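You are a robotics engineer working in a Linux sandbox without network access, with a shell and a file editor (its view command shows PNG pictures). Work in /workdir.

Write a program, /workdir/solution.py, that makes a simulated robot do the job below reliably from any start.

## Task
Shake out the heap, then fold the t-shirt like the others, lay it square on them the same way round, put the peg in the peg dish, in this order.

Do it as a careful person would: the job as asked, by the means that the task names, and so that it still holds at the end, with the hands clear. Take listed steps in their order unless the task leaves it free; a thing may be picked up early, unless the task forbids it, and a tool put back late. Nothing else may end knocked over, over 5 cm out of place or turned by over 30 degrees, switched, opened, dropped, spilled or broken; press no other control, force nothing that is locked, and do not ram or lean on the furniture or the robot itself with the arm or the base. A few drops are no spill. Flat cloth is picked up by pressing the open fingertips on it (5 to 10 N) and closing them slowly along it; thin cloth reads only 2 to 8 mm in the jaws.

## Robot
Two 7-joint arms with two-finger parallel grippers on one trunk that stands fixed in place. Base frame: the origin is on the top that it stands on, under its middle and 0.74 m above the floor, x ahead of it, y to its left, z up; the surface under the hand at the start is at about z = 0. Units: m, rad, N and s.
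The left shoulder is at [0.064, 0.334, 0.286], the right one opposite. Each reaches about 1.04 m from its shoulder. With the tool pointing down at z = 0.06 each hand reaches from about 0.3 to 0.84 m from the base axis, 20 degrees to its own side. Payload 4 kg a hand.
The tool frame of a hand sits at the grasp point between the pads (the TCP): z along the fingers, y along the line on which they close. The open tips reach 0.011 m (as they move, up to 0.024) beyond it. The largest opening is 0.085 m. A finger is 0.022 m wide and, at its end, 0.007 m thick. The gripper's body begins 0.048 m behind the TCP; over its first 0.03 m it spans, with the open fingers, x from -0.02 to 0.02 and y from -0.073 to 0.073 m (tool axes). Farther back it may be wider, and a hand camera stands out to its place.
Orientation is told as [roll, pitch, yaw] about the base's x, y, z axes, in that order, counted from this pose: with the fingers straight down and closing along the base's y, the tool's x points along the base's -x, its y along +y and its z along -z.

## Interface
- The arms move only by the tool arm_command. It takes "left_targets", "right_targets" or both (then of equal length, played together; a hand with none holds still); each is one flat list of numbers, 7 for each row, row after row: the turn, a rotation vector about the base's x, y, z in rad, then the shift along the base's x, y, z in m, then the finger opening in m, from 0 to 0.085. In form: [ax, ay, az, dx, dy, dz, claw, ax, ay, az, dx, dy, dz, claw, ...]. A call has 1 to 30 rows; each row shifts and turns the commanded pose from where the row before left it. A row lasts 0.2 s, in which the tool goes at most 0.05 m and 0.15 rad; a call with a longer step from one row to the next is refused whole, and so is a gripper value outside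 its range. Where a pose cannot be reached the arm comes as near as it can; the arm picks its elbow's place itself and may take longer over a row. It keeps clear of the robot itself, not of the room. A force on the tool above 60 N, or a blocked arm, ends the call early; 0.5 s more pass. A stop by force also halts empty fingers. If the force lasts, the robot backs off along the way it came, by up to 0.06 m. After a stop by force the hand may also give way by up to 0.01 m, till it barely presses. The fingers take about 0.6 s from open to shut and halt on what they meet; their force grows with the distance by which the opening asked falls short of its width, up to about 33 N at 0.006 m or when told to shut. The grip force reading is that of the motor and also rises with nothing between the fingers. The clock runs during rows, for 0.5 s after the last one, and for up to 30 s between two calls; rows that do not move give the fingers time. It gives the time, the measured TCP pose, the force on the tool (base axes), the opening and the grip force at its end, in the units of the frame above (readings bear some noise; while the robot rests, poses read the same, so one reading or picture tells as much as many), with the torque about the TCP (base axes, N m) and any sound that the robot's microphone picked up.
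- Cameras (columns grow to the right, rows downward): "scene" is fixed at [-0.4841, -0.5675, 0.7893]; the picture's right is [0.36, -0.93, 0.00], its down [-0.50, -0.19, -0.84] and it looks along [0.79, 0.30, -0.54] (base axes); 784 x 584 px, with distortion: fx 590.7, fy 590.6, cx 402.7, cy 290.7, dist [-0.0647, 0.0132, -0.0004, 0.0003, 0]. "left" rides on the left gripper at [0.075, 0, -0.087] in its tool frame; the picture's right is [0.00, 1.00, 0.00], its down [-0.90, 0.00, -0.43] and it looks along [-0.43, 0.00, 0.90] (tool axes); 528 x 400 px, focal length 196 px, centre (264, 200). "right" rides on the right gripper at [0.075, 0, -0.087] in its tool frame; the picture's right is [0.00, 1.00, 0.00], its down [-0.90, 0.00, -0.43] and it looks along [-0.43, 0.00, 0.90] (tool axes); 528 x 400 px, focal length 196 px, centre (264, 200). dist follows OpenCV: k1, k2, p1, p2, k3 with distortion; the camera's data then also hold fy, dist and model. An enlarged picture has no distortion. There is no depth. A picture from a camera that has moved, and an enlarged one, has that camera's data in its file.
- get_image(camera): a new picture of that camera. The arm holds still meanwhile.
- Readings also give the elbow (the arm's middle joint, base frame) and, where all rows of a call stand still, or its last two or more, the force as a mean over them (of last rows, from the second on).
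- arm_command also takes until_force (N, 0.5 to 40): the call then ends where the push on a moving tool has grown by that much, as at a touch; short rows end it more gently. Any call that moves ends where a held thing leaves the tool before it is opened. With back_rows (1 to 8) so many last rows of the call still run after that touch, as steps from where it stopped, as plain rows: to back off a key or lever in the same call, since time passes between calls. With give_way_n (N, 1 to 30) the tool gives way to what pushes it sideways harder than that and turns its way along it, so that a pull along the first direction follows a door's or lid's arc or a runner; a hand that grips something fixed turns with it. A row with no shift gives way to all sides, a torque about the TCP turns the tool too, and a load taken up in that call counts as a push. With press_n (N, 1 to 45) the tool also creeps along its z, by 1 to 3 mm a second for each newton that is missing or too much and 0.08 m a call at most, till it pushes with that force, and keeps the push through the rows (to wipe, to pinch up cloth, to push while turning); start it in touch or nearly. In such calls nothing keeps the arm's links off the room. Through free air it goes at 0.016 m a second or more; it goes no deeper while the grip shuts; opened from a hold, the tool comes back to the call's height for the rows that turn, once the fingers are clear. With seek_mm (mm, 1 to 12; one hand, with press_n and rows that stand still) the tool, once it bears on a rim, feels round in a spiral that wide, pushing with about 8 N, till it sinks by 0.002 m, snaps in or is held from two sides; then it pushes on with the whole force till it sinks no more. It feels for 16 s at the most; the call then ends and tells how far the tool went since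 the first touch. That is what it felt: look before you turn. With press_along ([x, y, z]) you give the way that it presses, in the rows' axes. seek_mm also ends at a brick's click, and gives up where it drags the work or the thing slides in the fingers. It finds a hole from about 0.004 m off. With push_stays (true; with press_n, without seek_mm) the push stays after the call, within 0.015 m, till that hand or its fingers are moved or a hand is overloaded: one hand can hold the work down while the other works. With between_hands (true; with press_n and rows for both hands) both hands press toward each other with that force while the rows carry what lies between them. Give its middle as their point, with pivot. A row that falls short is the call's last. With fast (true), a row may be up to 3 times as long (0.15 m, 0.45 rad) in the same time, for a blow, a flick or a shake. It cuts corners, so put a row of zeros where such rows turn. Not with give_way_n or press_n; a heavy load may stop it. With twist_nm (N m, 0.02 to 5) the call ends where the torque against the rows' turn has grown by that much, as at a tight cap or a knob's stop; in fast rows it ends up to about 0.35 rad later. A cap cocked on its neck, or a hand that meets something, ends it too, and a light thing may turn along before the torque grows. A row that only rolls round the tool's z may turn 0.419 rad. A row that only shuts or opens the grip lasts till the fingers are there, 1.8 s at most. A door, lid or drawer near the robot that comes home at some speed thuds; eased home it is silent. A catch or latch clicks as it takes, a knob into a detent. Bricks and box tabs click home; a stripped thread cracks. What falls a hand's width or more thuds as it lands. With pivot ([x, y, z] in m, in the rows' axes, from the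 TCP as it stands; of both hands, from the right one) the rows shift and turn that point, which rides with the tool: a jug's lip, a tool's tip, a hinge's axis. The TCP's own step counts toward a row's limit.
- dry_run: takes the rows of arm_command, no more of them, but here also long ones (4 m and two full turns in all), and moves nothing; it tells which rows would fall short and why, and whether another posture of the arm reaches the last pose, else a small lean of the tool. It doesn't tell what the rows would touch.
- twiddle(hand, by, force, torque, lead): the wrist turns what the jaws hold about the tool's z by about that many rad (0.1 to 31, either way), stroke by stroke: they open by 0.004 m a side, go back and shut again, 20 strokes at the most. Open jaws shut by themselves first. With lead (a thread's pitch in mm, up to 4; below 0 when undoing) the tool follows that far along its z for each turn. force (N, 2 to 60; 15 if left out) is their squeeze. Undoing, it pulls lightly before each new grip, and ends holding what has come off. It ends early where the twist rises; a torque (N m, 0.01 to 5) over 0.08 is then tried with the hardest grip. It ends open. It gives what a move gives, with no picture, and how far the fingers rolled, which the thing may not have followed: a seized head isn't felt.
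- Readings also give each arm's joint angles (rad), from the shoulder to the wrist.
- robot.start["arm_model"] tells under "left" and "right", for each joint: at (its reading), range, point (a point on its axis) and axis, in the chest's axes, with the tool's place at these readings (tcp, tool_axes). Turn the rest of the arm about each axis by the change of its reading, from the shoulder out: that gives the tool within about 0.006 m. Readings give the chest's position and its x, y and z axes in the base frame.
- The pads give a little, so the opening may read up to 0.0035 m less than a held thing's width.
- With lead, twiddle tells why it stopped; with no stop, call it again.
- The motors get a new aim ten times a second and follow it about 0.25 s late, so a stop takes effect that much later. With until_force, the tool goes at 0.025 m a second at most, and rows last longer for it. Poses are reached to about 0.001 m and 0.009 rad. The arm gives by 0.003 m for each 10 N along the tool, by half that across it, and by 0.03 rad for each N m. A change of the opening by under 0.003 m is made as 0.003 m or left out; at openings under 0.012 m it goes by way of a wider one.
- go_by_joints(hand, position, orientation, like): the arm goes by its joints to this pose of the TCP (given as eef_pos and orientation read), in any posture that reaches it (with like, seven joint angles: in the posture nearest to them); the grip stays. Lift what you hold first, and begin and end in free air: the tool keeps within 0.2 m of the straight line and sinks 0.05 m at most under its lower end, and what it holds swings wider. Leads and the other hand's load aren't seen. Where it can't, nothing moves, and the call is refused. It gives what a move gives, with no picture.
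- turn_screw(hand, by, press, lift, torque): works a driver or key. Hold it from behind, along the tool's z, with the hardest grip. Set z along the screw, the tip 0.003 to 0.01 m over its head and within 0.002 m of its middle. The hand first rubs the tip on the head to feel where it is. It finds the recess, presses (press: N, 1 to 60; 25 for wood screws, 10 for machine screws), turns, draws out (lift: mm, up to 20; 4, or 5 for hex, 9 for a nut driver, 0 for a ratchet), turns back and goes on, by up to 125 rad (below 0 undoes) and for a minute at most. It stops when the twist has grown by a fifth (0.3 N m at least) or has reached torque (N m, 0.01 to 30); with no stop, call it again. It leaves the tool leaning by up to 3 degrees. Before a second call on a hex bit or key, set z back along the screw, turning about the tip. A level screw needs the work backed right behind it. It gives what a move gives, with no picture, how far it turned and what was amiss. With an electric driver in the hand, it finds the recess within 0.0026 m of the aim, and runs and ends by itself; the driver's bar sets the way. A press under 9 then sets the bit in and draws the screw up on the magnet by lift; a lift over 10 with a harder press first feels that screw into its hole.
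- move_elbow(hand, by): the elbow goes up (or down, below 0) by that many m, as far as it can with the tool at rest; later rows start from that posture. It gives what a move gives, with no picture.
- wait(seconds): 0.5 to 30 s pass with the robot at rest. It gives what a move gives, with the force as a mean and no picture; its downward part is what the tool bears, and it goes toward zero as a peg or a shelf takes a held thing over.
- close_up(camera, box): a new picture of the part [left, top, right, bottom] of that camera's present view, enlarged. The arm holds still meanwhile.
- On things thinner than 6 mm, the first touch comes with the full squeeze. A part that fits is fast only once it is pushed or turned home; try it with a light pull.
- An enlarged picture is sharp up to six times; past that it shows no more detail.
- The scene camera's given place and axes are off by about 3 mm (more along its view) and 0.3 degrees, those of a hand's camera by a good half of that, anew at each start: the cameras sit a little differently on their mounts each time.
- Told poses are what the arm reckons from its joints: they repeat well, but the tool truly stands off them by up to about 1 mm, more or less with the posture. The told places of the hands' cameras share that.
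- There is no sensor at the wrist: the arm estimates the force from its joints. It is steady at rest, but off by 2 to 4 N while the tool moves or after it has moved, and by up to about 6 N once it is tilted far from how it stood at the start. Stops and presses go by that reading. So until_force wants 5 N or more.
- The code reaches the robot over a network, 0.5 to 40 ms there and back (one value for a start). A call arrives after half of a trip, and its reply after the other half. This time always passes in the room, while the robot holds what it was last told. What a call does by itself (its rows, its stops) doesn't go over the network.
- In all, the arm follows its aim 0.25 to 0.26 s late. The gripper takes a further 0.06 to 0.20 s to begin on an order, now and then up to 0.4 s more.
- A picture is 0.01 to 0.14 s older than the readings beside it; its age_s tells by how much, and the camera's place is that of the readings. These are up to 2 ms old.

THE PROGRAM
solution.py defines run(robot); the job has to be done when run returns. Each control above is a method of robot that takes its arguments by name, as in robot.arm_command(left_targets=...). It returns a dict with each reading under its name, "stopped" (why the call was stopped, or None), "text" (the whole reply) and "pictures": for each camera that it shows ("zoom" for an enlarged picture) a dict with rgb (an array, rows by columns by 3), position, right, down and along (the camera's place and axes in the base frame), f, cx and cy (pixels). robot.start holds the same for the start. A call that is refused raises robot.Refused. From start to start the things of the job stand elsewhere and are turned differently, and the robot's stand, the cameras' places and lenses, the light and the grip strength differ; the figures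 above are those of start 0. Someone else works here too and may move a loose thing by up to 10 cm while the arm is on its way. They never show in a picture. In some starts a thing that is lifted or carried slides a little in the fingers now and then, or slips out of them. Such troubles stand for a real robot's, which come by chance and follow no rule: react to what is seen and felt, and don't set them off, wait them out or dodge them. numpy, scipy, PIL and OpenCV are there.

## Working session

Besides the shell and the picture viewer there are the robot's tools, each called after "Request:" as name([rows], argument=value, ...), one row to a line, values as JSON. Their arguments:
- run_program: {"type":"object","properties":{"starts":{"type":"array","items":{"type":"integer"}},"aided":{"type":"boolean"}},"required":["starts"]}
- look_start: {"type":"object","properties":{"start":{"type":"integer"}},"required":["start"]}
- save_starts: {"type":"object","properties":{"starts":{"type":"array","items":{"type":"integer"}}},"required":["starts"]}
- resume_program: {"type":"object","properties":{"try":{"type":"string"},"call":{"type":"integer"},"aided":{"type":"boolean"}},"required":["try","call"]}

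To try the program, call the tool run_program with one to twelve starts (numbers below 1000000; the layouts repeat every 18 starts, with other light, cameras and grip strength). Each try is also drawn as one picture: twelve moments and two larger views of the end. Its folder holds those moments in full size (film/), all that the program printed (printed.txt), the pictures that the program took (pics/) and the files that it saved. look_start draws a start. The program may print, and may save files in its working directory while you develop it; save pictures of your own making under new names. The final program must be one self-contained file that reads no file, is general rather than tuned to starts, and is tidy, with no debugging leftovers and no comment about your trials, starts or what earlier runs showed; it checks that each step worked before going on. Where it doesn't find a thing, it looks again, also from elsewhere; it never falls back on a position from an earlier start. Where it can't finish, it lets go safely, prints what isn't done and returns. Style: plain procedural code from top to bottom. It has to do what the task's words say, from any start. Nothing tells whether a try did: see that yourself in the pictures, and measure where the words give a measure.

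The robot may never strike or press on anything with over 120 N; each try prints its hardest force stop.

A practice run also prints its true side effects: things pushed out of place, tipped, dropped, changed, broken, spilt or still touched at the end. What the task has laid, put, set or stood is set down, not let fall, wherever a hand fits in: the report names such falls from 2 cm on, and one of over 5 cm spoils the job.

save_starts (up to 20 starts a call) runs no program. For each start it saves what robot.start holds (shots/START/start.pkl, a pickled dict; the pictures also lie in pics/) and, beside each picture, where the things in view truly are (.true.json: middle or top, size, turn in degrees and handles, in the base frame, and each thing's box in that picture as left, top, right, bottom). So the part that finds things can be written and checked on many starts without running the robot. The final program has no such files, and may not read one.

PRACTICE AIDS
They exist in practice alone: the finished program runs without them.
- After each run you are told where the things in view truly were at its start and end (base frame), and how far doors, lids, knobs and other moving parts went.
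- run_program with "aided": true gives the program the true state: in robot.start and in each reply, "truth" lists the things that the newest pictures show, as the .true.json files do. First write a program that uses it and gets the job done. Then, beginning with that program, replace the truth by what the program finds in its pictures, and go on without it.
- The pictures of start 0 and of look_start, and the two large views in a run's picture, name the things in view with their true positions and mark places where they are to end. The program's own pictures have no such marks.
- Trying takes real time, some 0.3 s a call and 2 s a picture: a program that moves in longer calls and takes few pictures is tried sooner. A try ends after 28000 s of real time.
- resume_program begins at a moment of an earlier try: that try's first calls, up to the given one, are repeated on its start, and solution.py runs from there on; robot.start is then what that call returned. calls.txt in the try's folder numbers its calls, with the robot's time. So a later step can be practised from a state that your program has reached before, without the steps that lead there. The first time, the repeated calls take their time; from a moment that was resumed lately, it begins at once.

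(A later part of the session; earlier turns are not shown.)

```bash
cd /workdir && wc -l src/* && cat src/a_motion.py
```

```text
  297 src/a_motion.py
  291 src/b_vision.py
  219 src/c_unfold.py
   99 src/d_fold.py
  201 src/f_job.py
 1107 total
import cv2
import numpy as np
from scipy.ndimage import gaussian_filter1d, maximum_filter1d
from scipy.optimize import least_squares
from scipy.spatial.transform import Rotation

HANDS = ('left', 'right')
OTHER = {'left': 'right', 'right': 'left'}
SHOULDER = {'left': np.array([0.06, 0.33, 0.286]), 'right': np.array([0.06, -0.33, 0.286])}
LINKS = (0, 0, 0.4208, 0, 0.3143, 0, 0.3095)
JOINT_LIMITS = np.array([3.05, 2.2, 3.05, 2.53, 3.05, 2.04, 3.05])
ARM_RADII = np.array([0.06, 0.065, 0.07, 0.07, 0.07, 0.06] + [0.047] * 7 + [0.03, 0.02, 0.02, 0.012])
POSTS = np.concatenate([np.linspace([0, 0, 0.03], [-0.19, 0, 0.95], 10)]
                       + [np.linspace(top * [1, 1, 0.1], top, 4) for top in SHOULDER.values()])
OPEN = 0.085
ELBOW_ASIDE = {'left': -0.06, 'right': 0}

# How firmly a waypoint keeps its lean along and across the jaws' travel, and its yaw.
LOOSE, STEADY, PINCH, AIMED, FIXED = (0.1, 0.1, 0.15), (0.5, 0.25, 2), (8, 0.4, 8), (3, 3, 3), (30, 30, 30)

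state = {}


class Setback(Exception):
    """A step did not work out; the job goes on from a fresh look."""


# ---------------------------------------------------------------- arms
# A pose is [x, y, z, lean x, lean y, yaw, opening]: the hand is yawed, then its tip is leaned toward (lean x, lean y).

def unit(vector):
    return np.asarray(vector, float) / np.linalg.norm(vector)


def across(vector):
    return np.array([-vector[1], vector[0]])


def heading(vector):
    return np.arctan2(vector[1], vector[0])


def turn_of(poses):
    poses = np.reshape(poses, (-1, 7))
    lean = np.c_[poses[:, 4], -poses[:, 3], 0 * poses[:, 3]]
    return Rotation.from_rotvec(lean) * Rotation.from_rotvec(poses[:, 5:6] * [0, 0, 1])


def take_reading(reply):
    state['reply'] = reply
    for hand in HANDS:
        turn = Rotation.from_euler('xyz', reply[hand + '_orientation'])
        tip = turn.apply([0, 0, -1])
        lean = tip[:2] / np.sinc(np.arccos(np.clip(-tip[2], -1, 1)) / np.pi)
        yaw = (Rotation.from_rotvec([lean[1], -lean[0], 0]).inv() * turn).as_rotvec()[2]
        yaw += 2 * np.pi * np.round((state[hand][5] - yaw) / (2 * np.pi))
        state[hand] = np.r_[reply[hand + '_eef_pos'], lean, yaw, state[hand][6]]


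def arm_frames(hand, joints):
    """Joint points, joint axes, tool point and tool axes for a batch of joint angles."""
    side = 1 if hand == 'left' else -1
    x, y, z = np.eye(3)[:, None] + np.zeros((len(joints), 3))
    point = SHOULDER[hand] + 0 * x
    signs = np.array([-side, 1, side, 1, side, 1, side])
    cos, sin = np.cos(joints * signs).T[..., None], np.sin(joints * signs).T[..., None]
    points, axes = [], []
    for i in range(7):
        points.append(point)
        if i % 2:
            axes.append(y)
            x, z = cos[i] * x - sin[i] * z, cos[i] * z + sin[i] * x
        else:
            axes.append(signs[i] * z)
            x, y = cos[i] * x + sin[i] * y, cos[i] * y - sin[i] * x
            point = point + LINKS[i] * z
    return np.stack(points, 1), np.stack(axes, 1), point, np.stack([-x, -y, z], 2)


def arm_spheres(hand, joints, opening):
    points, _, tcp, tool = arm_frames(hand, joints)
    shoulder, elbow, wrist = points[:, 1], points[:, 3], points[:, 5]
    spheres = [shoulder + (elbow - shoulder) * k for k in (0.3, 0.48, 0.6, 0.72, 0.85, 1)]
    spheres += [elbow + (wrist - elbow) * k for k in (0.25, 0.5, 0.75, 1)]
    spheres += [tcp + tool @ np.array(k) for k in ([0, 0, -0.24], [0, 0, -0.17], [0, 0, -0.1], [0.08, 0, -0.1])]
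    spheres += [tcp - 0.055 * tool[..., 2] + k * (0.025 + 0.35 * opening[:, None]) * tool[..., 1] for k in (-1, 1)]
    return np.stack(spheres + [tcp], 1)


def follow(hand, paths):
    """Joint angles with which the arm follows each of a batch of pose paths, moving its joints least."""
    goals = turn_of(paths).as_matrix().reshape(paths.shape[:2] + (3, 3)) * [-1, 1, -1]
    joints = np.tile(state['reply'][hand + '_joint angles'], (len(paths), 1))
    offset = arm_frames(hand, joints[:1])[2] - state[hand][:3]
    course = []
    for k in list(range(paths.shape[1])) + [-1]:
        points, axes, tcp, tool = arm_frames(hand, joints)
        spin = goals[:, k] @ tool.transpose(0, 2, 1)
        spin = spin[:, [2, 0, 1], [1, 2, 0]] - spin[:, [1, 2, 0], [2, 0, 1]]
        error = np.concatenate([paths[:, k, :3] + offset - tcp, 0.15 * spin], 1)
        jacobian = np.concatenate([np.cross(axes, tcp[:, None] - points), 0.3 * axes], 2)
        normal = jacobian.transpose(0, 2, 1) @ jacobian + 3e-4 * np.eye(6)
        joints = joints + (jacobian @ np.linalg.solve(normal, error[..., None]))[..., 0]
        course.append(joints)
    return np.stack(course[:-2] + course[-1:], 1)


def room_clearance(spheres):
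    """Gap between each sphere of an arm and the shelf, the neighbouring bench, the walls and the table."""
    wall, edge = state['corner']
    gaps = [wall + np.interp(spheres[..., 2], [0.05, 0.4], [0.012, -0.02]) - spheres[..., 0],
            spheres[..., 1] - edge + 1.36, spheres[..., 2] + 0.03]
    for low, high in (([wall - 0.365, edge - 0.255, 0.36], [2, 2, 0.38]), ([wall - 0.35, edge - 0.24, 0.38], [2, 2, 0.47]),
                      ([wall - 0.15, edge - 0.24, 0.27], [2, 2, 0.36]), ([wall - 0.5, edge + 0.02, 0], [2, 2, 0.2])):
        outside = np.maximum(low - spheres, spheres - high)
        gaps.append(np.linalg.norm(np.maximum(outside, 0), axis=-1) + np.minimum(outside.max(-1), 0))
    return np.min(gaps, 0) - ARM_RADII


def nearest(spheres, others):
    squares = np.square(others).sum(-1)[:, None] - 2 * spheres @ others.transpose(0, 2, 1)
    return np.sqrt(squares.min(-1) + np.square(spheres).sum(-1) + 1e-9)


def wrists_of(hand, poses):
    """Where the wrist stands from its shoulder."""
    return poses[..., :3] + LINKS[6] * turn_of(poses).apply([0, 0, 1]).reshape(poses.shape[:-1] + (3,)) - SHOULDER[hand]


def strain(hand, paths, others):
    """Residuals that grow where paths come near limits, singular postures, the room or the other arm."""
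    joints = follow(hand, paths)
    count, steps = joints.shape[:2]
    spheres = arm_spheres(hand, joints.reshape(-1, 7), paths[..., 6].ravel()).reshape(count, steps, -1, 3)
    wrist = wrists_of(hand, paths)
    span = np.linalg.norm(wrist, axis=-1)
    arm_gap = nearest(spheres, others) - ARM_RADII
    post_gap = (nearest(spheres, POSTS[None]) - ARM_RADII)[..., 4:]
    excess = [40 * (span - 0.715), 40 * (0.27 - span), 4 * (np.abs(joints) - JOINT_LIMITS + 0.15),
              1.0 * (0.45 - joints[..., 5]), 3 * (0.18 - np.linalg.norm(wrist[..., :2], axis=-1)),
              2 * (np.linalg.norm(paths[..., 3:5], axis=-1) - 1.6), 30 * (0.035 - room_clearance(spheres)),
              30 * (0.09 - arm_gap), 30 * (0.08 - post_gap)]
    motion = np.diff(joints, axis=1, prepend=np.tile(state['reply'][hand + '_joint angles'], (count, 1, 1)))
    outward = wrist[:, -1, :2] / np.linalg.norm(wrist[:, -1, :2], axis=1, keepdims=True)
    elbow = spheres[:, -1, 5, :2] - SHOULDER[hand][:2]
    posture = [2.5 * (outward[:, 0] * elbow[:, 1] - outward[:, 1] * elbow[:, 0] - ELBOW_ASIDE[hand])]
    parts = [np.maximum(part, 0) for part in excess] + [0.8 * motion] + posture
    return np.concatenate([part.reshape(count, -1) for part in parts], 1), spheres


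def plan(hand, knots, firmness, samples, others):
    """Choose lean and yaw at the knots, as near the wanted ones as the arm and the room allow."""
    places = np.concatenate([k + np.arange(1, n + 1) / n for k, n in enumerate(samples)])
    blend = np.maximum(1 - np.abs(places[:, None] - np.arange(len(knots))), 0)
    cos, sin = np.cos(knots[1:, 5]), np.sin(knots[1:, 5])

    def changed(changes):
        trial = np.tile(knots, (len(changes), 1, 1))
        trial[:, 1:, 3:6] += changes.reshape(len(changes), -1, 3)
        return trial

    def residuals(changes):
        x, y, yaw = changes.reshape(len(changes), -1, 3).transpose(2, 0, 1)
        wanted = np.stack([cos * y - sin * x, cos * x + sin * y, yaw], -1) * firmness
        return np.c_[strain(hand, blend @ changed(changes), others)[0], wanted.reshape(len(changes), -1)]

    def slopes(change):
        values = residuals(change + np.r_[np.zeros((1, len(change))), 0.01 * np.eye(len(change))])
        return (values[1:] - values[0]).T / 0.01

    share = np.where(firmness[:, 1] < 1, np.clip(0.35 + 1.3 * (knots[1:, 2] - 0.3), 0.35, 1), 0)
    leans = [(0, 0, 0)] + [(r * np.cos(a), r * np.sin(a), 0) for r in (0.7, 1.3) for a in np.arange(10) * np.pi / 5]
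    outward = (knots[1:, :3] - SHOULDER[hand]) * [1, 1, 0]
    reaching = np.arange(0, 1.5, 0.05)[:, None, None] * outward / np.linalg.norm(outward, axis=1, keepdims=True)
    spans = np.linalg.norm(wrists_of(hand, changed(reaching)[:, 1:]), axis=-1)
    reaching = reaching[np.argmin(np.maximum(spans, 0.7), axis=0), np.arange(len(outward))]
    guesses = np.array([(np.outer(share, lean) + reaching).ravel() for lean in leans])
    guess = guesses[np.argmin(np.square(residuals(guesses)).sum(1))]
    best = least_squares(lambda change: residuals(change[None])[0], guess, slopes, max_nfev=14, ftol=0.01).x
    knots = changed(best[None])[0]
    return knots, strain(hand, (blend @ knots)[None], others)[1][0]


def to(point=None, z=None, yaw=None, lean=(0, 0), grip=None, firm=LOOSE):
    """A waypoint; what is left out stays as it was at the waypoint before."""
    pose = np.full(7, np.nan)
    if point is not None:
        pose[:len(point)] = point
    for index, value in ((2, z), (slice(3, 5), lean), (5, yaw), (6, grip)):
        if value is not None:
            pose[index] = value
    return pose, firm


def route(left=None, right=None, speed=0.5):
    """Poses, one for each row, that lead the hands through their waypoints together."""
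    wishes = {hand: points for hand, points in (('right', right), ('left', left)) if points}
    knots = {}
    for hand, points in wishes.items():
        knots[hand] = [state[hand]]
        for pose, _ in points:
            knots[hand].append(np.where(np.isnan(pose), knots[hand][-1], pose))
        knots[hand] = np.array(knots[hand])

    def longest(columns):
        return np.max([np.linalg.norm(np.diff(k[:, columns], axis=0), axis=1) for k in knots.values()], 0)

    samples = np.ceil(np.maximum(longest(slice(0, 3)) / 0.06, longest(slice(5, 6)) / 0.3) + 1.01).astype(int)
    bodies = {hand: arm_spheres(hand, np.array([state['reply'][hand + '_joint angles']]), state[hand][6:])
              for hand in HANDS}
    order = list(wishes)
    if len(order) == 2:
        bodies['left'] = bodies['left'] * 0 + SHOULDER['left']
        order.append('right')
    wanted = dict(knots)
    for step, hand in enumerate(order):
        if step == 2 and (nearest(bodies['left'], bodies['right']) - ARM_RADII).min() > 0.085:
            break
        firmness = np.array([firm for _, firm in wishes[hand]], float)
        knots[hand], bodies[hand] = plan(hand, wanted[hand], firmness, samples, bodies[OTHER[hand]])
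    for hand in wishes:
        if room_clearance(bodies[hand]).min() < min(0.003, room_clearance(bodies[hand][0]).min() - 0.003):
            raise Setback(f'the {hand} arm has no clear way')
    gaps = np.linalg.norm(bodies['left'][:, :, None] - bodies['right'][:, None], axis=-1) - ARM_RADII - ARM_RADII[:, None]
    if gaps.min() < min(0.005, gaps[0].min() - 0.003):
        raise Setback('the arms would meet')
    counts = np.maximum(longest(slice(0, 3)) / (0.2 * np.array(speed)), longest(slice(3, 6)) / 0.3)
    counts = np.maximum(np.ceil(counts - 0.05), 1).astype(int)
    return {hand: np.concatenate([np.linspace(k[i], k[i + 1], n + 1)[1:] for i, n in enumerate(counts)])
            for hand, k in knots.items()}


def extend(paths, shifts, grips=None):
    """Append rows that shift all the hands alike and may change their opening."""
    longer = {}
    for hand, path in paths.items():
        rows = np.tile(path[-1], (len(shifts), 1))
        rows[:, :3] += np.cumsum(shifts, axis=0)
        if grips is not None:
            rows[:, 6] = grips
        longer[hand] = np.r_[path, rows]
    return longer


def staying(*hands):
    return {hand: state[hand][None] for hand in hands}


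def play(paths):
    """Run the poses on the robot; a call that ends early is a setback."""
    length = len(next(iter(paths.values())))
    for first in range(0, length, 30):
        targets, goals = {}, {}
        for hand, path in paths.items():
            poses = np.r_[[path[first - 1] if first else state[hand]], path[first:first + 30]]
            turns = (turn_of(poses[1:]) * turn_of(poses[:-1]).inv()).as_rotvec()
            targets[hand + '_targets'] = np.c_[turns, np.diff(poses[:, :3], axis=0), poses[1:, 6]].ravel().tolist()
            goals[hand] = poses[-1]
        reply = state['robot'].arm_command(fast=True, **targets)
        state.update(goals)
        take_reading(reply)
        if reply['stopped']:
            raise Setback(reply['stopped'])
        if any(np.linalg.norm(state[hand][:3] - goal[:3]) > 0.025 for hand, goal in goals.items()):
            raise Setback('a hand fell short')


def move(left=None, right=None, speed=0.5):
    play(route(left, right, speed))


def take_posture(hand, waypoint, like):
    """Go to a waypoint by the joints, so that the elbow ends on a chosen side."""
    pose = waypoint[0]
    state[hand][5] = pose[5]
    angles = turn_of(pose)[0].as_euler('xyz').tolist()
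    take_reading(state['robot'].go_by_joints(hand=hand, position=pose[:3].tolist(), orientation=angles, like=like))


def holds(hand):
    return state[hand][6] == 0 and state['reply'][hand + '_grip_width'] > 0.0007


def check_holds(*hands):
    for hand in hands:
        if not holds(hand):
            raise Setback(f'the {hand} hand has no cloth')


def jaw_yaw(hand, point, direction, wanted=None):
    """The yaw that makes the jaws travel along a direction and keeps the wrist far from its stops."""
    if wanted is None:
        wanted = heading(np.asarray(point)[:2] - SHOULDER[hand][:2]) + np.pi - 0.5 * (hand == 'left')
    yaw = heading(direction) + np.pi / 2
    return yaw + np.pi * np.round((wanted - yaw) / np.pi)
```

```bash
cd /workdir && cat src/b_vision.py
```

```text
# ---------------------------------------------------------------- pictures
# Plans are pictures redrawn as seen from straight above: columns run along x, rows along y.

CELL = 0.002
PLAN_ORIGIN = np.array([-0.25, -1.0])
PLAN_SIZE = (550, 800)
PLAN_X, PLAN_Y = np.meshgrid(*(PLAN_ORIGIN[k] + CELL * np.arange(PLAN_SIZE[k]) for k in (0, 1)))


def camera_matrix(picture):
    right, down, along = (np.array(picture[key]) for key in ('right', 'down', 'along'))
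    return np.array([picture['f'] * right + (picture['cx'] - 0.5) * along,
                     picture['f'] * down + (picture['cy'] - 0.5) * along, along])


def project(picture, points):
    pixels = (np.asarray(points) - picture['position']) @ camera_matrix(picture).T
    return pixels[..., :2] / np.maximum(pixels[..., 2:], 1e-3)


def table_grey(picture):
    pixels = picture['rgb'][::6, ::6].reshape(-1, 3).astype(np.float32)
    greys = pixels[(pixels.min(1) > 50) & (np.ptp(pixels, axis=1) < 0.27 * pixels.max(1))]
    return np.median(greys, axis=0) if len(greys) > 100 else np.full(3, 130, np.float32)


def plan_view(picture, z):
    cells = np.array([[CELL, 0, 0], [0, CELL, 0], np.r_[PLAN_ORIGIN, z] - picture['position']]).T
    warp = camera_matrix(picture) @ cells
    rgb = cv2.GaussianBlur(picture['rgb'] * (130 / picture.get('grey', table_grey(picture))), (0, 0), 0.7)
    rgb = cv2.warpPerspective(rgb, warp, PLAN_SIZE, flags=cv2.INTER_LINEAR | cv2.WARP_INVERSE_MAP)
    rgb[warp[2, 0] * np.arange(PLAN_SIZE[0]) + warp[2, 1] * np.arange(PLAN_SIZE[1])[:, None] + warp[2, 2] < 0.01] = 0
    return rgb


def photograph(hand):
    return state['robot'].get_image(camera=hand)['pictures'][hand]


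def enlarge(hand, picture, points):
    """A sharper picture of the part of the view that holds the points of the table."""
    pixels = project(picture, np.c_[points, np.zeros(len(points))])
    size = np.array(picture['rgb'].shape[1::-1])
    half = size * np.clip(((np.ptp(pixels, axis=0) + 24) / size).max(), 0.18, 1) / 2
    middle = np.clip((pixels.min(0) + pixels.max(0)) / 2, half, size - half)
    box = np.r_[middle - half, middle + half].round().astype(int).tolist()
    return dict(state['robot'].close_up(camera=hand, box=box)['pictures']['zoom'], grey=table_grey(picture))


def colour_mask(rgb, colour):
    red, green, blue = cv2.split(rgb)
    total = red + green + blue + 30
    if colour == 'blue':
        return (blue - red > 0.1 * total) & (blue > green)
    if colour == 'green':
        return (green - red > 0.08 * total) & (green > blue)
    if colour == 'red':
        return (red - green > 0.13 * total) & (green - blue < 0.08 * total)
    return (green - blue > 0.1 * total) & (red > green)


def grown(mask, cells):
    return cv2.dilate(mask.astype(np.uint8), np.ones((2 * cells + 1,) * 2, np.uint8)) > 0


def largest_blob(mask):
    """The largest patch of a mask, with its holes filled."""
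    mask = cv2.morphologyEx(mask.astype(np.uint8), cv2.MORPH_OPEN, np.ones((3, 3), np.uint8))
    outlines = cv2.findContours(mask, cv2.RETR_EXTERNAL, cv2.CHAIN_APPROX_NONE)[0]
    blob = np.zeros_like(mask)
    if outlines:
        cv2.drawContours(blob, [max(outlines, key=cv2.contourArea)], -1, 1, -1)
    return blob > 0


def points_of(mask):
    return np.c_[PLAN_X[mask], PLAN_Y[mask]]


def box_of(points):
    """Middle, long axis, length and width of the smallest rectangle round the points."""
    corners = cv2.boxPoints(cv2.minAreaRect((1000 * points).astype(np.float32))).astype(float) / 1000
    long, short = sorted((corners[1] - corners[0], corners[2] - corners[1]), key=np.linalg.norm, reverse=True)
    return corners.mean(0), unit(long), np.linalg.norm(long), np.linalg.norm(short)


def end_of(cloth, direction, radius=0.045):
    """The middle of the cloth that lies farthest in a direction."""
    return cloth[np.linalg.norm(cloth - cloth[np.argmax(cloth @ direction)], axis=1) < radius].mean(0)


def outline_of(mask):
    """The border of a patch, anticlockwise, with a point every cell's width."""
    border = max(cv2.findContours(mask.astype(np.uint8), cv2.RETR_EXTERNAL, cv2.CHAIN_APPROX_NONE)[0], key=len)
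    border = gaussian_filter1d(border[::-1, 0] * CELL + PLAN_ORIGIN, 1.5, axis=0, mode='wrap')
    run = np.r_[0, np.cumsum(np.linalg.norm(np.diff(border, axis=0), axis=1))]
    return np.stack([np.interp(np.arange(0, run[-1], CELL), run, column) for column in border.T], 1)


def turns_of(border, steps):
    """How much a border turns outward within so many steps either way."""
    before, after = border - np.roll(border, steps, 0), np.roll(border, -steps, 0) - border
    return np.arctan2(before[:, 0] * after[:, 1] - before[:, 1] * after[:, 0], (before * after).sum(1))


def corners_of(border, steps, least):
    turn = turns_of(border, steps)
    return np.flatnonzero((turn > least) & (turn >= maximum_filter1d(turn, 2 * steps + 1, mode='wrap')))


def find_room_corner(picture):
    """Where the green mat of the next bench meets the back wall; the shelf and the side wall are reckoned from it."""
    mat = points_of(largest_blob(colour_mask(plan_view(picture, 0), 'green')))
    if len(mat) < 500:
        return None
    edge = np.percentile(mat[:, 1], 0.5) - 0.005
    return np.array([mat[mat[:, 1] < edge + 0.025, 0].max(), edge])


# ---------------------------------------------------------------- reading the shirt
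# Places on the shirt are [down, sideways] from the middle between the two tips of its collar.

SHIRT_LENGTH, COLLAR_HALF, BODY_HALF, SLEEVE_REACH = 0.68, 0.073, 0.238, 0.355
FOLDED_HALF, FOLDED_LENGTH, PILE_TOP = 0.14, 0.36, 0.043
HEM_LINE, INSET = 0.148, 0.014


def on_table(collar, places):
    middle, down = collar
    return middle + np.asarray(places) @ np.array([down, across(down)])


def on_shirt(collar, points):
    middle, down = collar
    return (points - middle) @ np.array([down, across(down)]).T


def find_collar(border):
    """The shallow arc between two sharp tips: its middle and the way down the shirt, or None."""
    best, collar = 1.15, None
    tips, sharp, wide = corners_of(border, 6, 0.5), turns_of(border, 6), turns_of(border, 22)
    for first in tips:
        for last in tips:
            steps = (last - first) % len(border)
            width = np.linalg.norm(border[last] - border[first])
            if not (60 < steps < 100 and width > 0.11):
                continue
            guess = (border[first] + border[last]) / 2, across(unit(border[last] - border[first]))
            down, sideways = on_shirt(guess, np.roll(border, -first, 0)[:steps + 1]).T
            arc = 1 - (2 * sideways / width) ** 2
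            depth = down @ arc / (arc @ arc)
            excess = [np.std(down - depth * arc) / 0.005, abs(steps * CELL - 0.154) / 0.02, 1 - depth / 0.014,
                      (0.95 - sharp[[first, last]].min()) / 0.35, (wide[[first, last]].max() - 1.2) / 0.3]
            misfit = np.linalg.norm(np.maximum(excess, 0))
            if misfit < best:
                best, collar = misfit, guess
    return collar


def find_half_collar(border):
    """The collar, told from one sharp tip with the arc on one side and the straight shoulder on the other; or None."""
    best, collar = 1, None
    sharp, wide = turns_of(border, 6), turns_of(border, 22)
    for tip in corners_of(border, 6, 0.9):
        for side in (1, -1):
            walk = np.roll((border - border[tip])[::side], -tip if side > 0 else tip + 1, 0)
            along = unit(walk[65] - walk[14])
            ahead, inward = (walk @ np.array([along, side * across(along)]).T).T
            near, far = np.arctan2(inward[[-10, -30]], -ahead[[-10, -30]])
            excess = [np.ptp(inward[14:65]) / 0.006, (inward[14] - 0.0065) / 0.006, (near - 0.93) / 0.4,
                      (wide[tip] - 0.9) / 0.55, max(far - near + 0.15, 0) / 0.2, max(1.2 - sharp[tip], 0) / 0.35]
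            if np.linalg.norm(excess) < best:
                best, down = np.linalg.norm(excess), 0.3 * along + 0.954 * side * across(along)
                collar = border[tip] + side * COLLAR_HALF * across(down), down
    return collar


def neckline_depth(picture, collar, side):
    """How much darker than its surroundings the seam of the front neckline is on one side."""
    blue = cv2.GaussianBlur(picture['rgb'][..., 2].astype(np.float32), (0, 0), 0.6)
    share, depths = np.linspace(0.35, 0.8, 40), []
    for drop in np.arange(0.08, 0.126, 0.005):
        sideways = side * (0.088 * share + np.arange(-0.02, 0.0205, 0.001)[:, None])
        points = on_table(collar, np.dstack([drop * (1 - share ** 2) + 0 * sideways, sideways]))
        pixels = project(picture, np.dstack([points, 0 * sideways + 0.005])).astype(np.float32)
        levels = np.log(cv2.remap(blue, pixels[..., 0], pixels[..., 1], cv2.INTER_LINEAR) + 1)
        depths.append(np.percentile((levels[:-12] + levels[12:]) / 2 - levels[6:-6], 25, axis=1).max())
    return max(depths)


def find_hem_corner(border, collar):
    """The corner of the hem on the side nearer the robot, as an index into the border; or None."""
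    best, found = 1, None
    for index in corners_of(border, 12, 0.8):
        down, sideways = on_shirt(collar, border[index])
        longer = np.hypot(down, sideways) - np.hypot(SHIRT_LENGTH, BODY_HALF)
        askew = np.arctan2(-sideways, down) - np.arctan2(BODY_HALF, SHIRT_LENGTH)
        misfit = np.hypot((longer + 0.03) / 0.085, (askew - 0.05) / 0.28)
        if misfit < best:
            best, found = misfit, index
    return found


def square_hem(border, collar, index):
    """Where the line to pinch meets a hem that lies flat and single from its corner, or None."""
    hem = np.roll(border, -index, 0)
    seam = hem[::-1]
    along_hem, along_seam = unit(hem[80] - hem[10]), unit(seam[120] - seam[10])
    crooked = np.abs((hem[10:80] - hem[10]) @ across(along_hem)).max()
    if crooked > 0.012 or abs(along_hem @ along_seam) > 0.22 or along_seam @ collar[1] > -0.97:
        return None
    inward = np.abs((hem[:80] - seam[25:120].mean(0)) @ across(along_seam))
    return hem[np.argmin(np.abs(inward - BODY_HALF + HEM_LINE))] + INSET * along_seam


def along_shoulder(border, collar, side, distance):
    """Just inside the upper edge of a shoulder or sleeve, so far from the tip of the collar."""
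    tip = np.argmin(np.linalg.norm(border - on_table(collar, [0, side * COLLAR_HALF]), axis=1))
    edge = np.roll(border, side * round(distance / CELL) - tip, 0)
    return edge[0] + INSET * across(unit(edge[8] - edge[-8]))


def loose_corners(border, cloth):
    """Spots just inside the corners of the cloth; the near and square ones, likely of the hem, come first."""
    found = []
    for index in corners_of(border, 22, 1.0):
        walk = np.roll(border, -index, 0) - border[index]
        crooked = max(np.abs(leg @ across(unit(leg[-1]))).max() for leg in (walk[:95], walk[:-95:-1]))
        misfit = crooked / 0.02 + abs(unit(walk[95]) @ unit(walk[-95]))
        spot = cloth[np.linalg.norm(cloth - border[index], axis=1) < 0.045].mean(0)
        found.append((min(misfit, 1.6) + 4 * spot[0] + 3 * max(spot[1] - work_middle(), 0), spot))
    return [spot for _, spot in sorted(found, key=lambda entry: entry[0])]


def folded_shape(border, collar):
    """For a shirt with both sides folded in: its axis and length, and how far it is off a neat band."""
    down, sideways = on_shirt(collar, border).T
    length = np.percentile(down[np.abs(sideways) < 0.1], 90)
    edges = [(down > 0.08) & (down < length - 0.04) & (side * sideways > 0) for side in (1, -1)]
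    if length < 0.25 or min(edge.sum() for edge in edges) < 40:
        return collar, length, 1
    slope, offset = np.mean([np.polyfit(down[edge], sideways[edge], 1) for edge in edges], 0)
    axis = on_table(collar, [0, offset]), unit(collar[1] + slope * across(collar[1]))
    down, sideways = on_shirt(axis, border).T
    flaw = max(np.abs(np.abs(sideways[edges[0] | edges[1]]) - FOLDED_HALF).max(), abs(offset), -down.min())
    return axis, np.median(down[(np.abs(sideways) < 0.11) & (down > 0.15)]), flaw


def edges_at(axis, border, down):
    """How far sideways the two edges of a folded shirt lie, so far down from its collar."""
    places = on_shirt(axis, border)
    sideways = places[np.abs(places[:, 0] - down) < 0.015, 1]
    return np.array([sideways.min(), sideways.max()])


def stack_mask(picture, z):
    """The patch of cloth on the tray."""
    return largest_blob(colour_mask(plan_view(picture, z), 'blue') & (PLAN_Y < SHOULDER['right'][1] - 0.04))


def find_logo(picture, z, mask):
    logo = points_of(largest_blob(colour_mask(plan_view(picture, z), 'yellow') & grown(mask, 8)))
    return logo.mean(0) if len(logo) > 150 else None


def find_pile(picture):
    """The folded shirts beside the right arm: their axis and length. The logo tells which way they lie."""
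    mask = stack_mask(picture, PILE_TOP - 0.008)
    logo = find_logo(picture, PILE_TOP, mask)
    if mask.sum() * CELL ** 2 < 0.06 or logo is None:
        raise Setback('the pile is not in sight')
    state['tray'] = points_of(mask).max(0) + [0.025, 0.028]
    middle, down, length, _ = box_of(points_of(mask))
    down = down * np.sign((logo - middle) @ across(down))
    return (middle - down * length / 2, down), length


def find_peg_and_dish(picture):
    """The boxes round the red peg and the yellow dish; None for one that is not seen whole."""
    boxes = []
    for colour, z, least, most in (('red', 0.012, 0.06, 0.1), ('yellow', 0.028, 0.11, 0.16)):
        points = points_of(largest_blob(colour_mask(plan_view(picture, z), colour) & (PLAN_Y < work_middle() + 0.1)))
        box = box_of(points) if len(points) > 100 else None
        boxes.append(box if box and least < box[2] < most else None)
    return boxes


def lies_in(peg, dish):
    ends = on_shirt(dish[:2], on_table(peg[:2], [[-peg[2] / 2, 0], [peg[2] / 2, 0]]))
    return (np.abs(ends) < np.array(dish[2:]) / 2).all()
```

```bash
cd /workdir && cat src/c_unfold.py src/d_fold.py
```

```text
# ---------------------------------------------------------------- handling cloth

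def shelf_edge():
    return state['corner'][1] - 0.255


def work_middle():
    """The y of the middle of the free table between the shelf and the tray."""
    return state['corner'][1] - 0.58


def parked(hand):
    if hand == 'left':
        return to([0.19, min(shelf_edge() - 0.11, 0.12), 0.38], yaw=2.0, lean=(-0.25, 0.2), grip=OPEN, firm=STEADY)
    return to([0.3, -0.6, 0.4], yaw=2.4, grip=OPEN, firm=STEADY)


def settle_left_elbow():
    """Swing the elbow of the parked left arm back to the side away from the shelf, if it has drifted."""
    least = 1.35 if state['corner'][0] < 0.71 else 0.3
    if not least < state['reply']['left_joint angles'][0] < 2.15:
        take_posture('left', parked('left'), [1.74, 0.26, 0.97, 1.49, -0.24, 1.83, 0.36])


def on_tray(x, y, margin=0.0):
    return (x < state['tray'][0] + margin) & (y < state['tray'][1] + margin)


def beside_shelf(point):
    """Where a hand can come down or go up on its way to or from a point of the table."""
    return [point[0], min(point[1], shelf_edge() - 0.1)]


def shirt_mask(picture, z=0.005):
    wall, edge = state['corner']
    rgb = plan_view(picture, z)
    cloth = colour_mask(rgb, 'blue') | grown(colour_mask(rgb, 'yellow'), 1) & (PLAN_Y > state['tray'][1])
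    return largest_blob(cloth & ~on_tray(PLAN_X - 0.02, PLAN_Y) & (PLAN_Y < edge) & (PLAN_X > wall - 0.8))


def rising(hand):
    x, y, z = state[hand][:3]
    return to(beside_shelf([x, y]), z=max(z, 0.16), lean=None)


def overview():
    """Look down on the free table with the right hand's camera."""
    view = to([0.33, work_middle(), 0.5], yaw=np.pi, lean=(0.14, 0), grip=OPEN, firm=AIMED)
    move(left=[rising('left'), parked('left')], right=[rising('right'), view], speed=0.7)
    settle_left_elbow()
    if abs(state['reply']['right_joint angles'][0] - 0.3) > 1.3:
        take_posture('right', view, [0.65, 0.05, 0, 1.25, 0, 1.8, -0.62])
    return photograph('right')


def tip_reach(opening):
    """How far the fingertips stand beyond the TCP."""
    return 0.0571 * np.sqrt(1 - ((opening / 2 - 0.005) / 0.0571) ** 2) - 0.0328


def pinch(spots, opening=0.06, floor=0.0, leans=None):
    """Press the open fingertips on flat cloth and close them slowly along it. spots: hand -> (point, yaw)."""
    points = {}
    for hand, (point, yaw) in spots.items():
        tips = point + np.outer([-1, 1], [-np.sin(yaw), np.cos(yaw)]) * opening / 2
        if floor < PILE_TOP and on_tray(*tips.T, 0.015).any():
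            raise Setback('the spot to pinch lies too near the tray')
        lean, firmness = (leans[hand], AIMED) if leans else ((0, 0), STEADY)
        points[hand] = [to(beside_shelf(point), z=floor + 0.15, yaw=yaw, lean=lean, grip=opening, firm=firmness),
                        to(point, z=floor + 0.06, lean=lean, firm=PINCH), to(z=floor + 0.035, lean=lean, firm=PINCH)]
    paths = extend(route(speed=[0.7, 0.4, 0.15], **points), np.zeros((3, 3)))
    for path in paths.values():
        lean = np.linalg.norm(path[-1, 3:5])
        path[-3:, 2] = floor + tip_reach(opening) * np.cos(lean) + 0.011 * np.sin(lean) + np.array([0.004, 0, 0])
    play(paths)
    grips = np.r_[np.arange(opening - 0.012, 0.011, -0.012), 0, 0, 0, 0]
    rises = np.diff(tip_reach(np.r_[opening, opening, grips[:-1]]))
    rises[-4:] = [0.0006, -0.0012, 0.0012, 0.0012]
    paths = extend(staying(*spots), np.outer(rises, [0, 0, 1]), grips)
    try:
        play(paths)
    except Setback:  # the robot may take the easing of the fingertips for a lost grip
        reached = max(state['reply'][hand + '_grip_width'] for hand in spots)
        play({hand: path[path[:, 6] < reached] for hand, path in paths.items()})
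    check_holds(*spots)


def let_go(*hands):
    paths = extend(staying(*hands), np.outer([0.001, 0.001, 0.001], [0, 0, 1]), 0.05)
    for hand, path in paths.items():
        back = turn_of(path[-1]).apply([0, 0, 0.025])[0]
        paths[hand] = extend({hand: path}, [back, back])[hand]
    play(paths)


def shaken(paths, times=2):
    return extend(paths, np.outer([0, -0.09] + [0.09, -0.09] * times + [0.05, 0.04, 0], [0, 0, 1]))


def take_heap():
    """Take the crumpled shirt by its top with the right hand."""
    for height in (0.095, 0.05, 0):
        cloth = points_of(shirt_mask(overview(), 0.05))
        if len(cloth) < 1000:
            raise Setback('the shirt is not in sight')
        point = cloth[np.argmin(np.linalg.norm(cloth - cloth.mean(0), axis=1))]
        yaw = jaw_yaw('right', point, across(point - SHOULDER['right'][:2]))
        if height == 0:
            return pinch({'right': (point, yaw)})
        paths = route(right=[to(point, z=0.2, yaw=yaw, firm=STEADY), to(z=height, firm=PINCH)], speed=[0.7, 0.3])
        play(extend(paths, np.outer([0, 0.001, 0.001, 0.001, 0.001], [0, 0, 1]), [OPEN, 0, 0, 0, 0]))
        if holds('right'):
            return


def take_lowest_tip(hand, longest):
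    """Shake the shirt from one hand, trail its lowest end on the table and pinch that with the other hand.

    Returns the length of the cloth between the two grips."""
    free, side, middle = OTHER[hand], 1 if hand == 'left' else -1, work_middle()
    start = np.array([0.47, middle - 0.13 * side])
    end = np.array([0.27, middle + 0.22]) if hand == 'left' else np.array([0.36, middle - 0.27])
    way = unit(end - start)
    yaw = heading(start - SHOULDER[hand][:2]) + np.pi
    halfway = (np.array(beside_shelf(state[hand])) + start) / 2
    waypoints = {hand: [rising(hand), to(halfway, z=0.45, yaw=yaw), to(start, z=longest + 0.1)],
                 free: [rising(free), parked(free), parked(free)]}
    paths = route(speed=0.55, **waypoints)
    shake = shaken({hand: paths[hand]})[hand]
    play({hand: shake, free: extend(paths, np.zeros((len(shake) - len(paths[free]), 3)))[free]})
    check_holds(hand)
    if free == 'left':
        settle_left_elbow()
    low = longest - np.linalg.norm(end - start)
    view = start + 0.05 * way + 0.1 * unit(SHOULDER[free][:2] - start)
    outward = unit(view - SHOULDER[free][:2])
    view = to(view, z=0.36, yaw=heading(outward) + np.pi, lean=0.3 * outward, firm=STEADY)
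    waypoints = {hand: [to(z=longest), to((start + end) / 2, z=(longest + low) / 2), to(end, z=low, firm=(1, 1, 2))],
                 free: [parked(free), parked(free), view]}
    move(speed=[0.25, 0.35, 0.35], **waypoints)
    while True:
        cloth = points_of(shirt_mask(photograph(free)))
        behind = (end - cloth) @ way
        if len(cloth) > 200 and behind.max() > 0.13:
            break
        if state[hand][2] < 0.1:
            raise Setback('no end of the shirt trails on the table')
        end = end + 0.06 * way
        move(speed=0.3, **{hand: [to(end, z=max(state[hand][2] - 0.17, 0.06), lean=None, firm=STEADY)]})
    tip = end_of(cloth, -way)
    length = 0.73 * state[hand][2] + np.linalg.norm(tip - end)
    pinch({free: (tip, jaw_yaw(free, tip, across(way)))})
    return length


def carry(span, stations, speed, raised=(0, 0)):
    """Poses that take the edge held between the hands, kept along y, through stations of the left hand.

    Off the table, each hand may be raised by its own amount."""
    turned = state['right'][5] + np.pi / 2 - heading(state['left'] - state['right'])
    yaws = {'left': np.pi / 2, 'right': np.pi / 2 if turned < np.pi + 0.4 else 1.5 * np.pi}
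    waypoints = {}
    for hand, offset, extra in zip(HANDS, (0, span), raised):
        waypoints[hand] = []
        for x, y, z in stations:
            z += extra * (z > 0.035)
            x = max(x, np.interp(z, [0.4, 0.6], [0.18, 0.33])) if hand == 'right' else x
            waypoints[hand].append(to([x, y - offset, z], yaw=yaws[hand], firm=LOOSE if z > 0.1 else STEADY))
        if state['left'][2] < 0.1:
            waypoints[hand].insert(0, rising(hand))
    return route(speed=speed, **waypoints)


def lay_out(span, depth, spare=0.0):
    """Shake the shirt stretched between the hands and draw it out over the table, away from the robot.

    A spare width of cloth next to the hands is folded back on top; what still does not fit is tucked under in front."""
    far = min(state['corner'][0] - 0.08, 0.61)
    near = max(far + spare - depth - 0.02, 0.14)
    tucked = max(depth + near - far - spare, 0)
    high = shelf_edge() - 0.03
    low = max(work_middle() - (0.28 if span < 0.65 else 0.31) + span, high)
    hanging = [(0.26, high - 0.04, depth * 0.7 + 0.1), (near + tucked + 0.01, high, depth + 0.1)]
    play(shaken(carry(span, hanging, 0.45), 2 if spare else 1))
    check_holds(*HANDS)
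    top = near + depth - tucked
    stations = [(near + tucked, high, depth + 0.01), (near, high, depth - tucked), (top - 0.25, high, 0.25),
                (far - 0.02, (2 * low + high) / 3, 0.04 + spare), (far - spare, low, 0.03)]
    play(carry(span, stations, 0.3))
    check_holds(*HANDS)
    let_go(*HANDS)


def draw_out(hand, longest):
    """Change hands to the lowest tip till the grips lie far apart, then lay the shirt out between them."""
    for attempt in range(4):
        length = take_lowest_tip(hand, longest)
        if longest > 0.7 and length > 0.57:
            break
        let_go(hand)
        hand, longest = OTHER[hand], 0.78
    log('SEE length', length)
    lay_out(min(length + 0.01, 0.77), 0.45)


def pinch_pair(left, right, opening=0.06):
    """Pinch a spot with each hand, the jaws travelling across the line between them."""
    pinch({hand: (spot, jaw_yaw(hand, spot, across(left - right))) for hand, spot in zip(HANDS, (left, right))}, opening)


def lay_open(shoulder, hem, span, beyond=0.0):
    """Lift the shirt by a line along one side, so far beyond the fold line, and lay it out again, which turns it over."""
    pinch_pair(shoulder, hem)
    lay_out(span, FOLDED_HALF + beyond + SLEEVE_REACH, beyond)


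def hang_again(hand, spot):
    pinch({hand: (spot, jaw_yaw(hand, spot, across(spot - SHOULDER[hand][:2])))})
    draw_out(hand, 0.78)
# ---------------------------------------------------------------- folding and stacking

FOLD_SPAN = 0.63
GRIP_DOWN, GRIP_SPAN, CARRY_SPAN = 0.085, 0.22, 0.208
CARRY_YAW = {'left': 0, 'right': np.pi}


def sweep_off(**ways):
    """Open the jaws a little and sweep the pinched tufts flat before leaving them."""
    shifts = {hand: np.c_[np.outer([0.01, 0.04, 0.04], way), [0.003, 0.017, 0.05]] for hand, way in ways.items()}
    paths = route(speed=[0.018, 0.085, 0.17], **{
        hand: [to(state[hand][:3] + shift, lean=None, firm=(2, 1, 4)) for shift in shifts[hand]] for hand in ways})
    for path in paths.values():
        path[:, 6] = 0.03
    play(paths)


def fold_sides(shoulder, hem):
    """Hang the shirt from one fold line and lay it down in a zigzag, so that both sides go under it."""
    pinch_pair(shoulder, hem, 0.05)
    width, depth = 2 * FOLDED_HALF, FOLDED_HALF + SLEEVE_REACH
    far, y = min(state['corner'][0] - 0.085, 0.6), shelf_edge() - 0.025
    start = far - (depth - width)
    raised = [(0.02, 0), (0.03, -0.015), (0.015, -0.015)][START % 3]
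    stations = [(start - 0.08, y - 0.025, 0.35), (start - 0.04, y - 0.01, depth + 0.08)]
    play(shaken(carry(FOLD_SPAN, stations, 0.35), 0))
    check_holds(*HANDS)
    stations = [(start - 0.03, y - 0.01, depth + 0.03), (start + 0.065, y - 0.005, depth - 0.065),
                (far - 0.02, y, width + 0.02), (far - 0.02, y, width - 0.01)]
    play(carry(FOLD_SPAN, stations, 0.25, raised))
    stations = [(far - 0.15, y, 0.19), (far - 0.23, y + 0.01, 0.09), (far - width + 0.005, y + 0.02, 0.032)]
    play(carry(FOLD_SPAN, stations, 0.25))
    check_holds(*HANDS)
    sweep_off(left=[-1, 0], right=[-1, 0])


def fold_in_half(axis, length, border):
    """Lift the band by the line of its last fold and carry that over the hem, which rolls the lower half under."""
    line = length / 2 + 0.016
    sides = dict(zip(HANDS, edges_at(axis, border, line) + [INSET, -INSET]))
    pinch({hand: (on_table(axis, [line, sides[hand]]), heading(axis[1]) + 1.5 * np.pi) for hand in HANDS}, 0.05)
    stations = [(0.26, 0.14), (0.05, 0.205), (0.05, 0.206), (0.26, 0.22), (0.43, 0.175), (0.56, 0.085), (0.64, 0.04)]
    move(speed=0.3, **{hand: [to(on_table(axis, [down, sides[hand]]), z=z, firm=(0.6, 1, 4)) for down, z in stations]
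                       for hand in HANDS})
    check_holds(*HANDS)
    sweep_off(left=axis[1], right=axis[1])


def by_fingertips(paths):
    """Shift poses so that the pinched cloth, not the TCP, follows them where the hands lean."""
    return {hand: path + np.c_[turn_of(path).apply([0, 0, 0.024]) - [0, 0, 0.024], np.zeros((len(path), 4))]
            for hand, path in paths.items()}


def abreast(stations, speed, leans, firm=(1, 1, 2)):
    """Poses that take the line between the hands through stations: its middle and the way that it faces."""
    return by_fingertips(route(speed=speed, **{
        hand: [to([x - side * np.sin(angle), y + side * np.cos(angle), z],
                  yaw=angle + CARRY_YAW[hand], lean=lean, firm=firm) for x, y, z, angle in stations]
        for hand, side, lean in zip(HANDS, (CARRY_SPAN / 2, -CARRY_SPAN / 2), leans)}))


def lift_folded(axis):
    """Take the folded shirt by its shoulders and the hem under them, and turn it to face the robot.

    The jaws close across the shirt: the ridges that they raise keep the collar from drooping."""
    facing = heading(-axis[1])
    spots = {hand: (on_table(axis, [GRIP_DOWN, side * GRIP_SPAN / 2]), facing + CARRY_YAW[hand])
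             for hand, side in zip(HANDS, (-1, 1))}
    pinch(spots, 0.055, 0.002, leans={'left': (0.06, -0.3), 'right': (0, 0)})
    x, y = on_table(axis, [GRIP_DOWN, 0])
    stations = [(x, y - 0.04, 0.16, facing), (x - 0.01, y - 0.12, 0.3, 1.2), (0.42, y - 0.2, 0.38, 0.6)]
    play(abreast(stations, 0.3, [(0.3, -0.2), (0.1, 0)]))
    check_holds(*HANDS)


def lay_on_pile(pile, front):
    """Swing the hanging shirt back over the pile, let it down there and draw it forward to its place."""
    facing = heading(-pile[1])
    rear = pile[0][0] - np.interp(pile[0][1], [-0.65, -0.57], [0.09, 0.15])

    def stations(places):
        return [(*on_table(pile, [down, 0]), z, facing) for down, z in places]

    leans = [(-0.3, -1.15), (0, -0.1)]
    play(abreast([(0.36, pile[0][1] + 0.14, 0.38, 0)] + stations([(rear - 0.16, 0.38), (rear, 0.38)]), 0.3, leans))
    check_holds(*HANDS)
    places = [(rear - 0.16, 0.38), (rear - 0.16, 0.38), (rear, 0.38), (rear, 0.33), (rear - 0.02, 0.22), (rear - 0.045, 0.16)]
    play(abreast(stations(places), [0.4, 1, 0.4, 1, 1, 1], [state[hand][3:5] for hand in HANDS], (0.5, 1, 2)))
    play(abreast(stations([(front + GRIP_DOWN, PILE_TOP + 0.042)]), 0.15, [(0.07, -0.45), (0, 0)]))
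    sweep_off(left=-across(pile[1]), right=across(pile[1]))


def drag_on_pile(point, shift):
    """Pinch the edge of the shirt that lies on the pile and draw the shirt along by it."""
    way = unit(shift)
    pinch({'right': (point, jaw_yaw('right', point, way, 2.2))}, 0.05, PILE_TOP + 0.002)
    move(right=[to(z=state['right'][2] + 0.008, lean=None, firm=PINCH), to(point + shift, lean=None, firm=(2, 1, 4))], speed=0.1)
    sweep_off(right=way)
```

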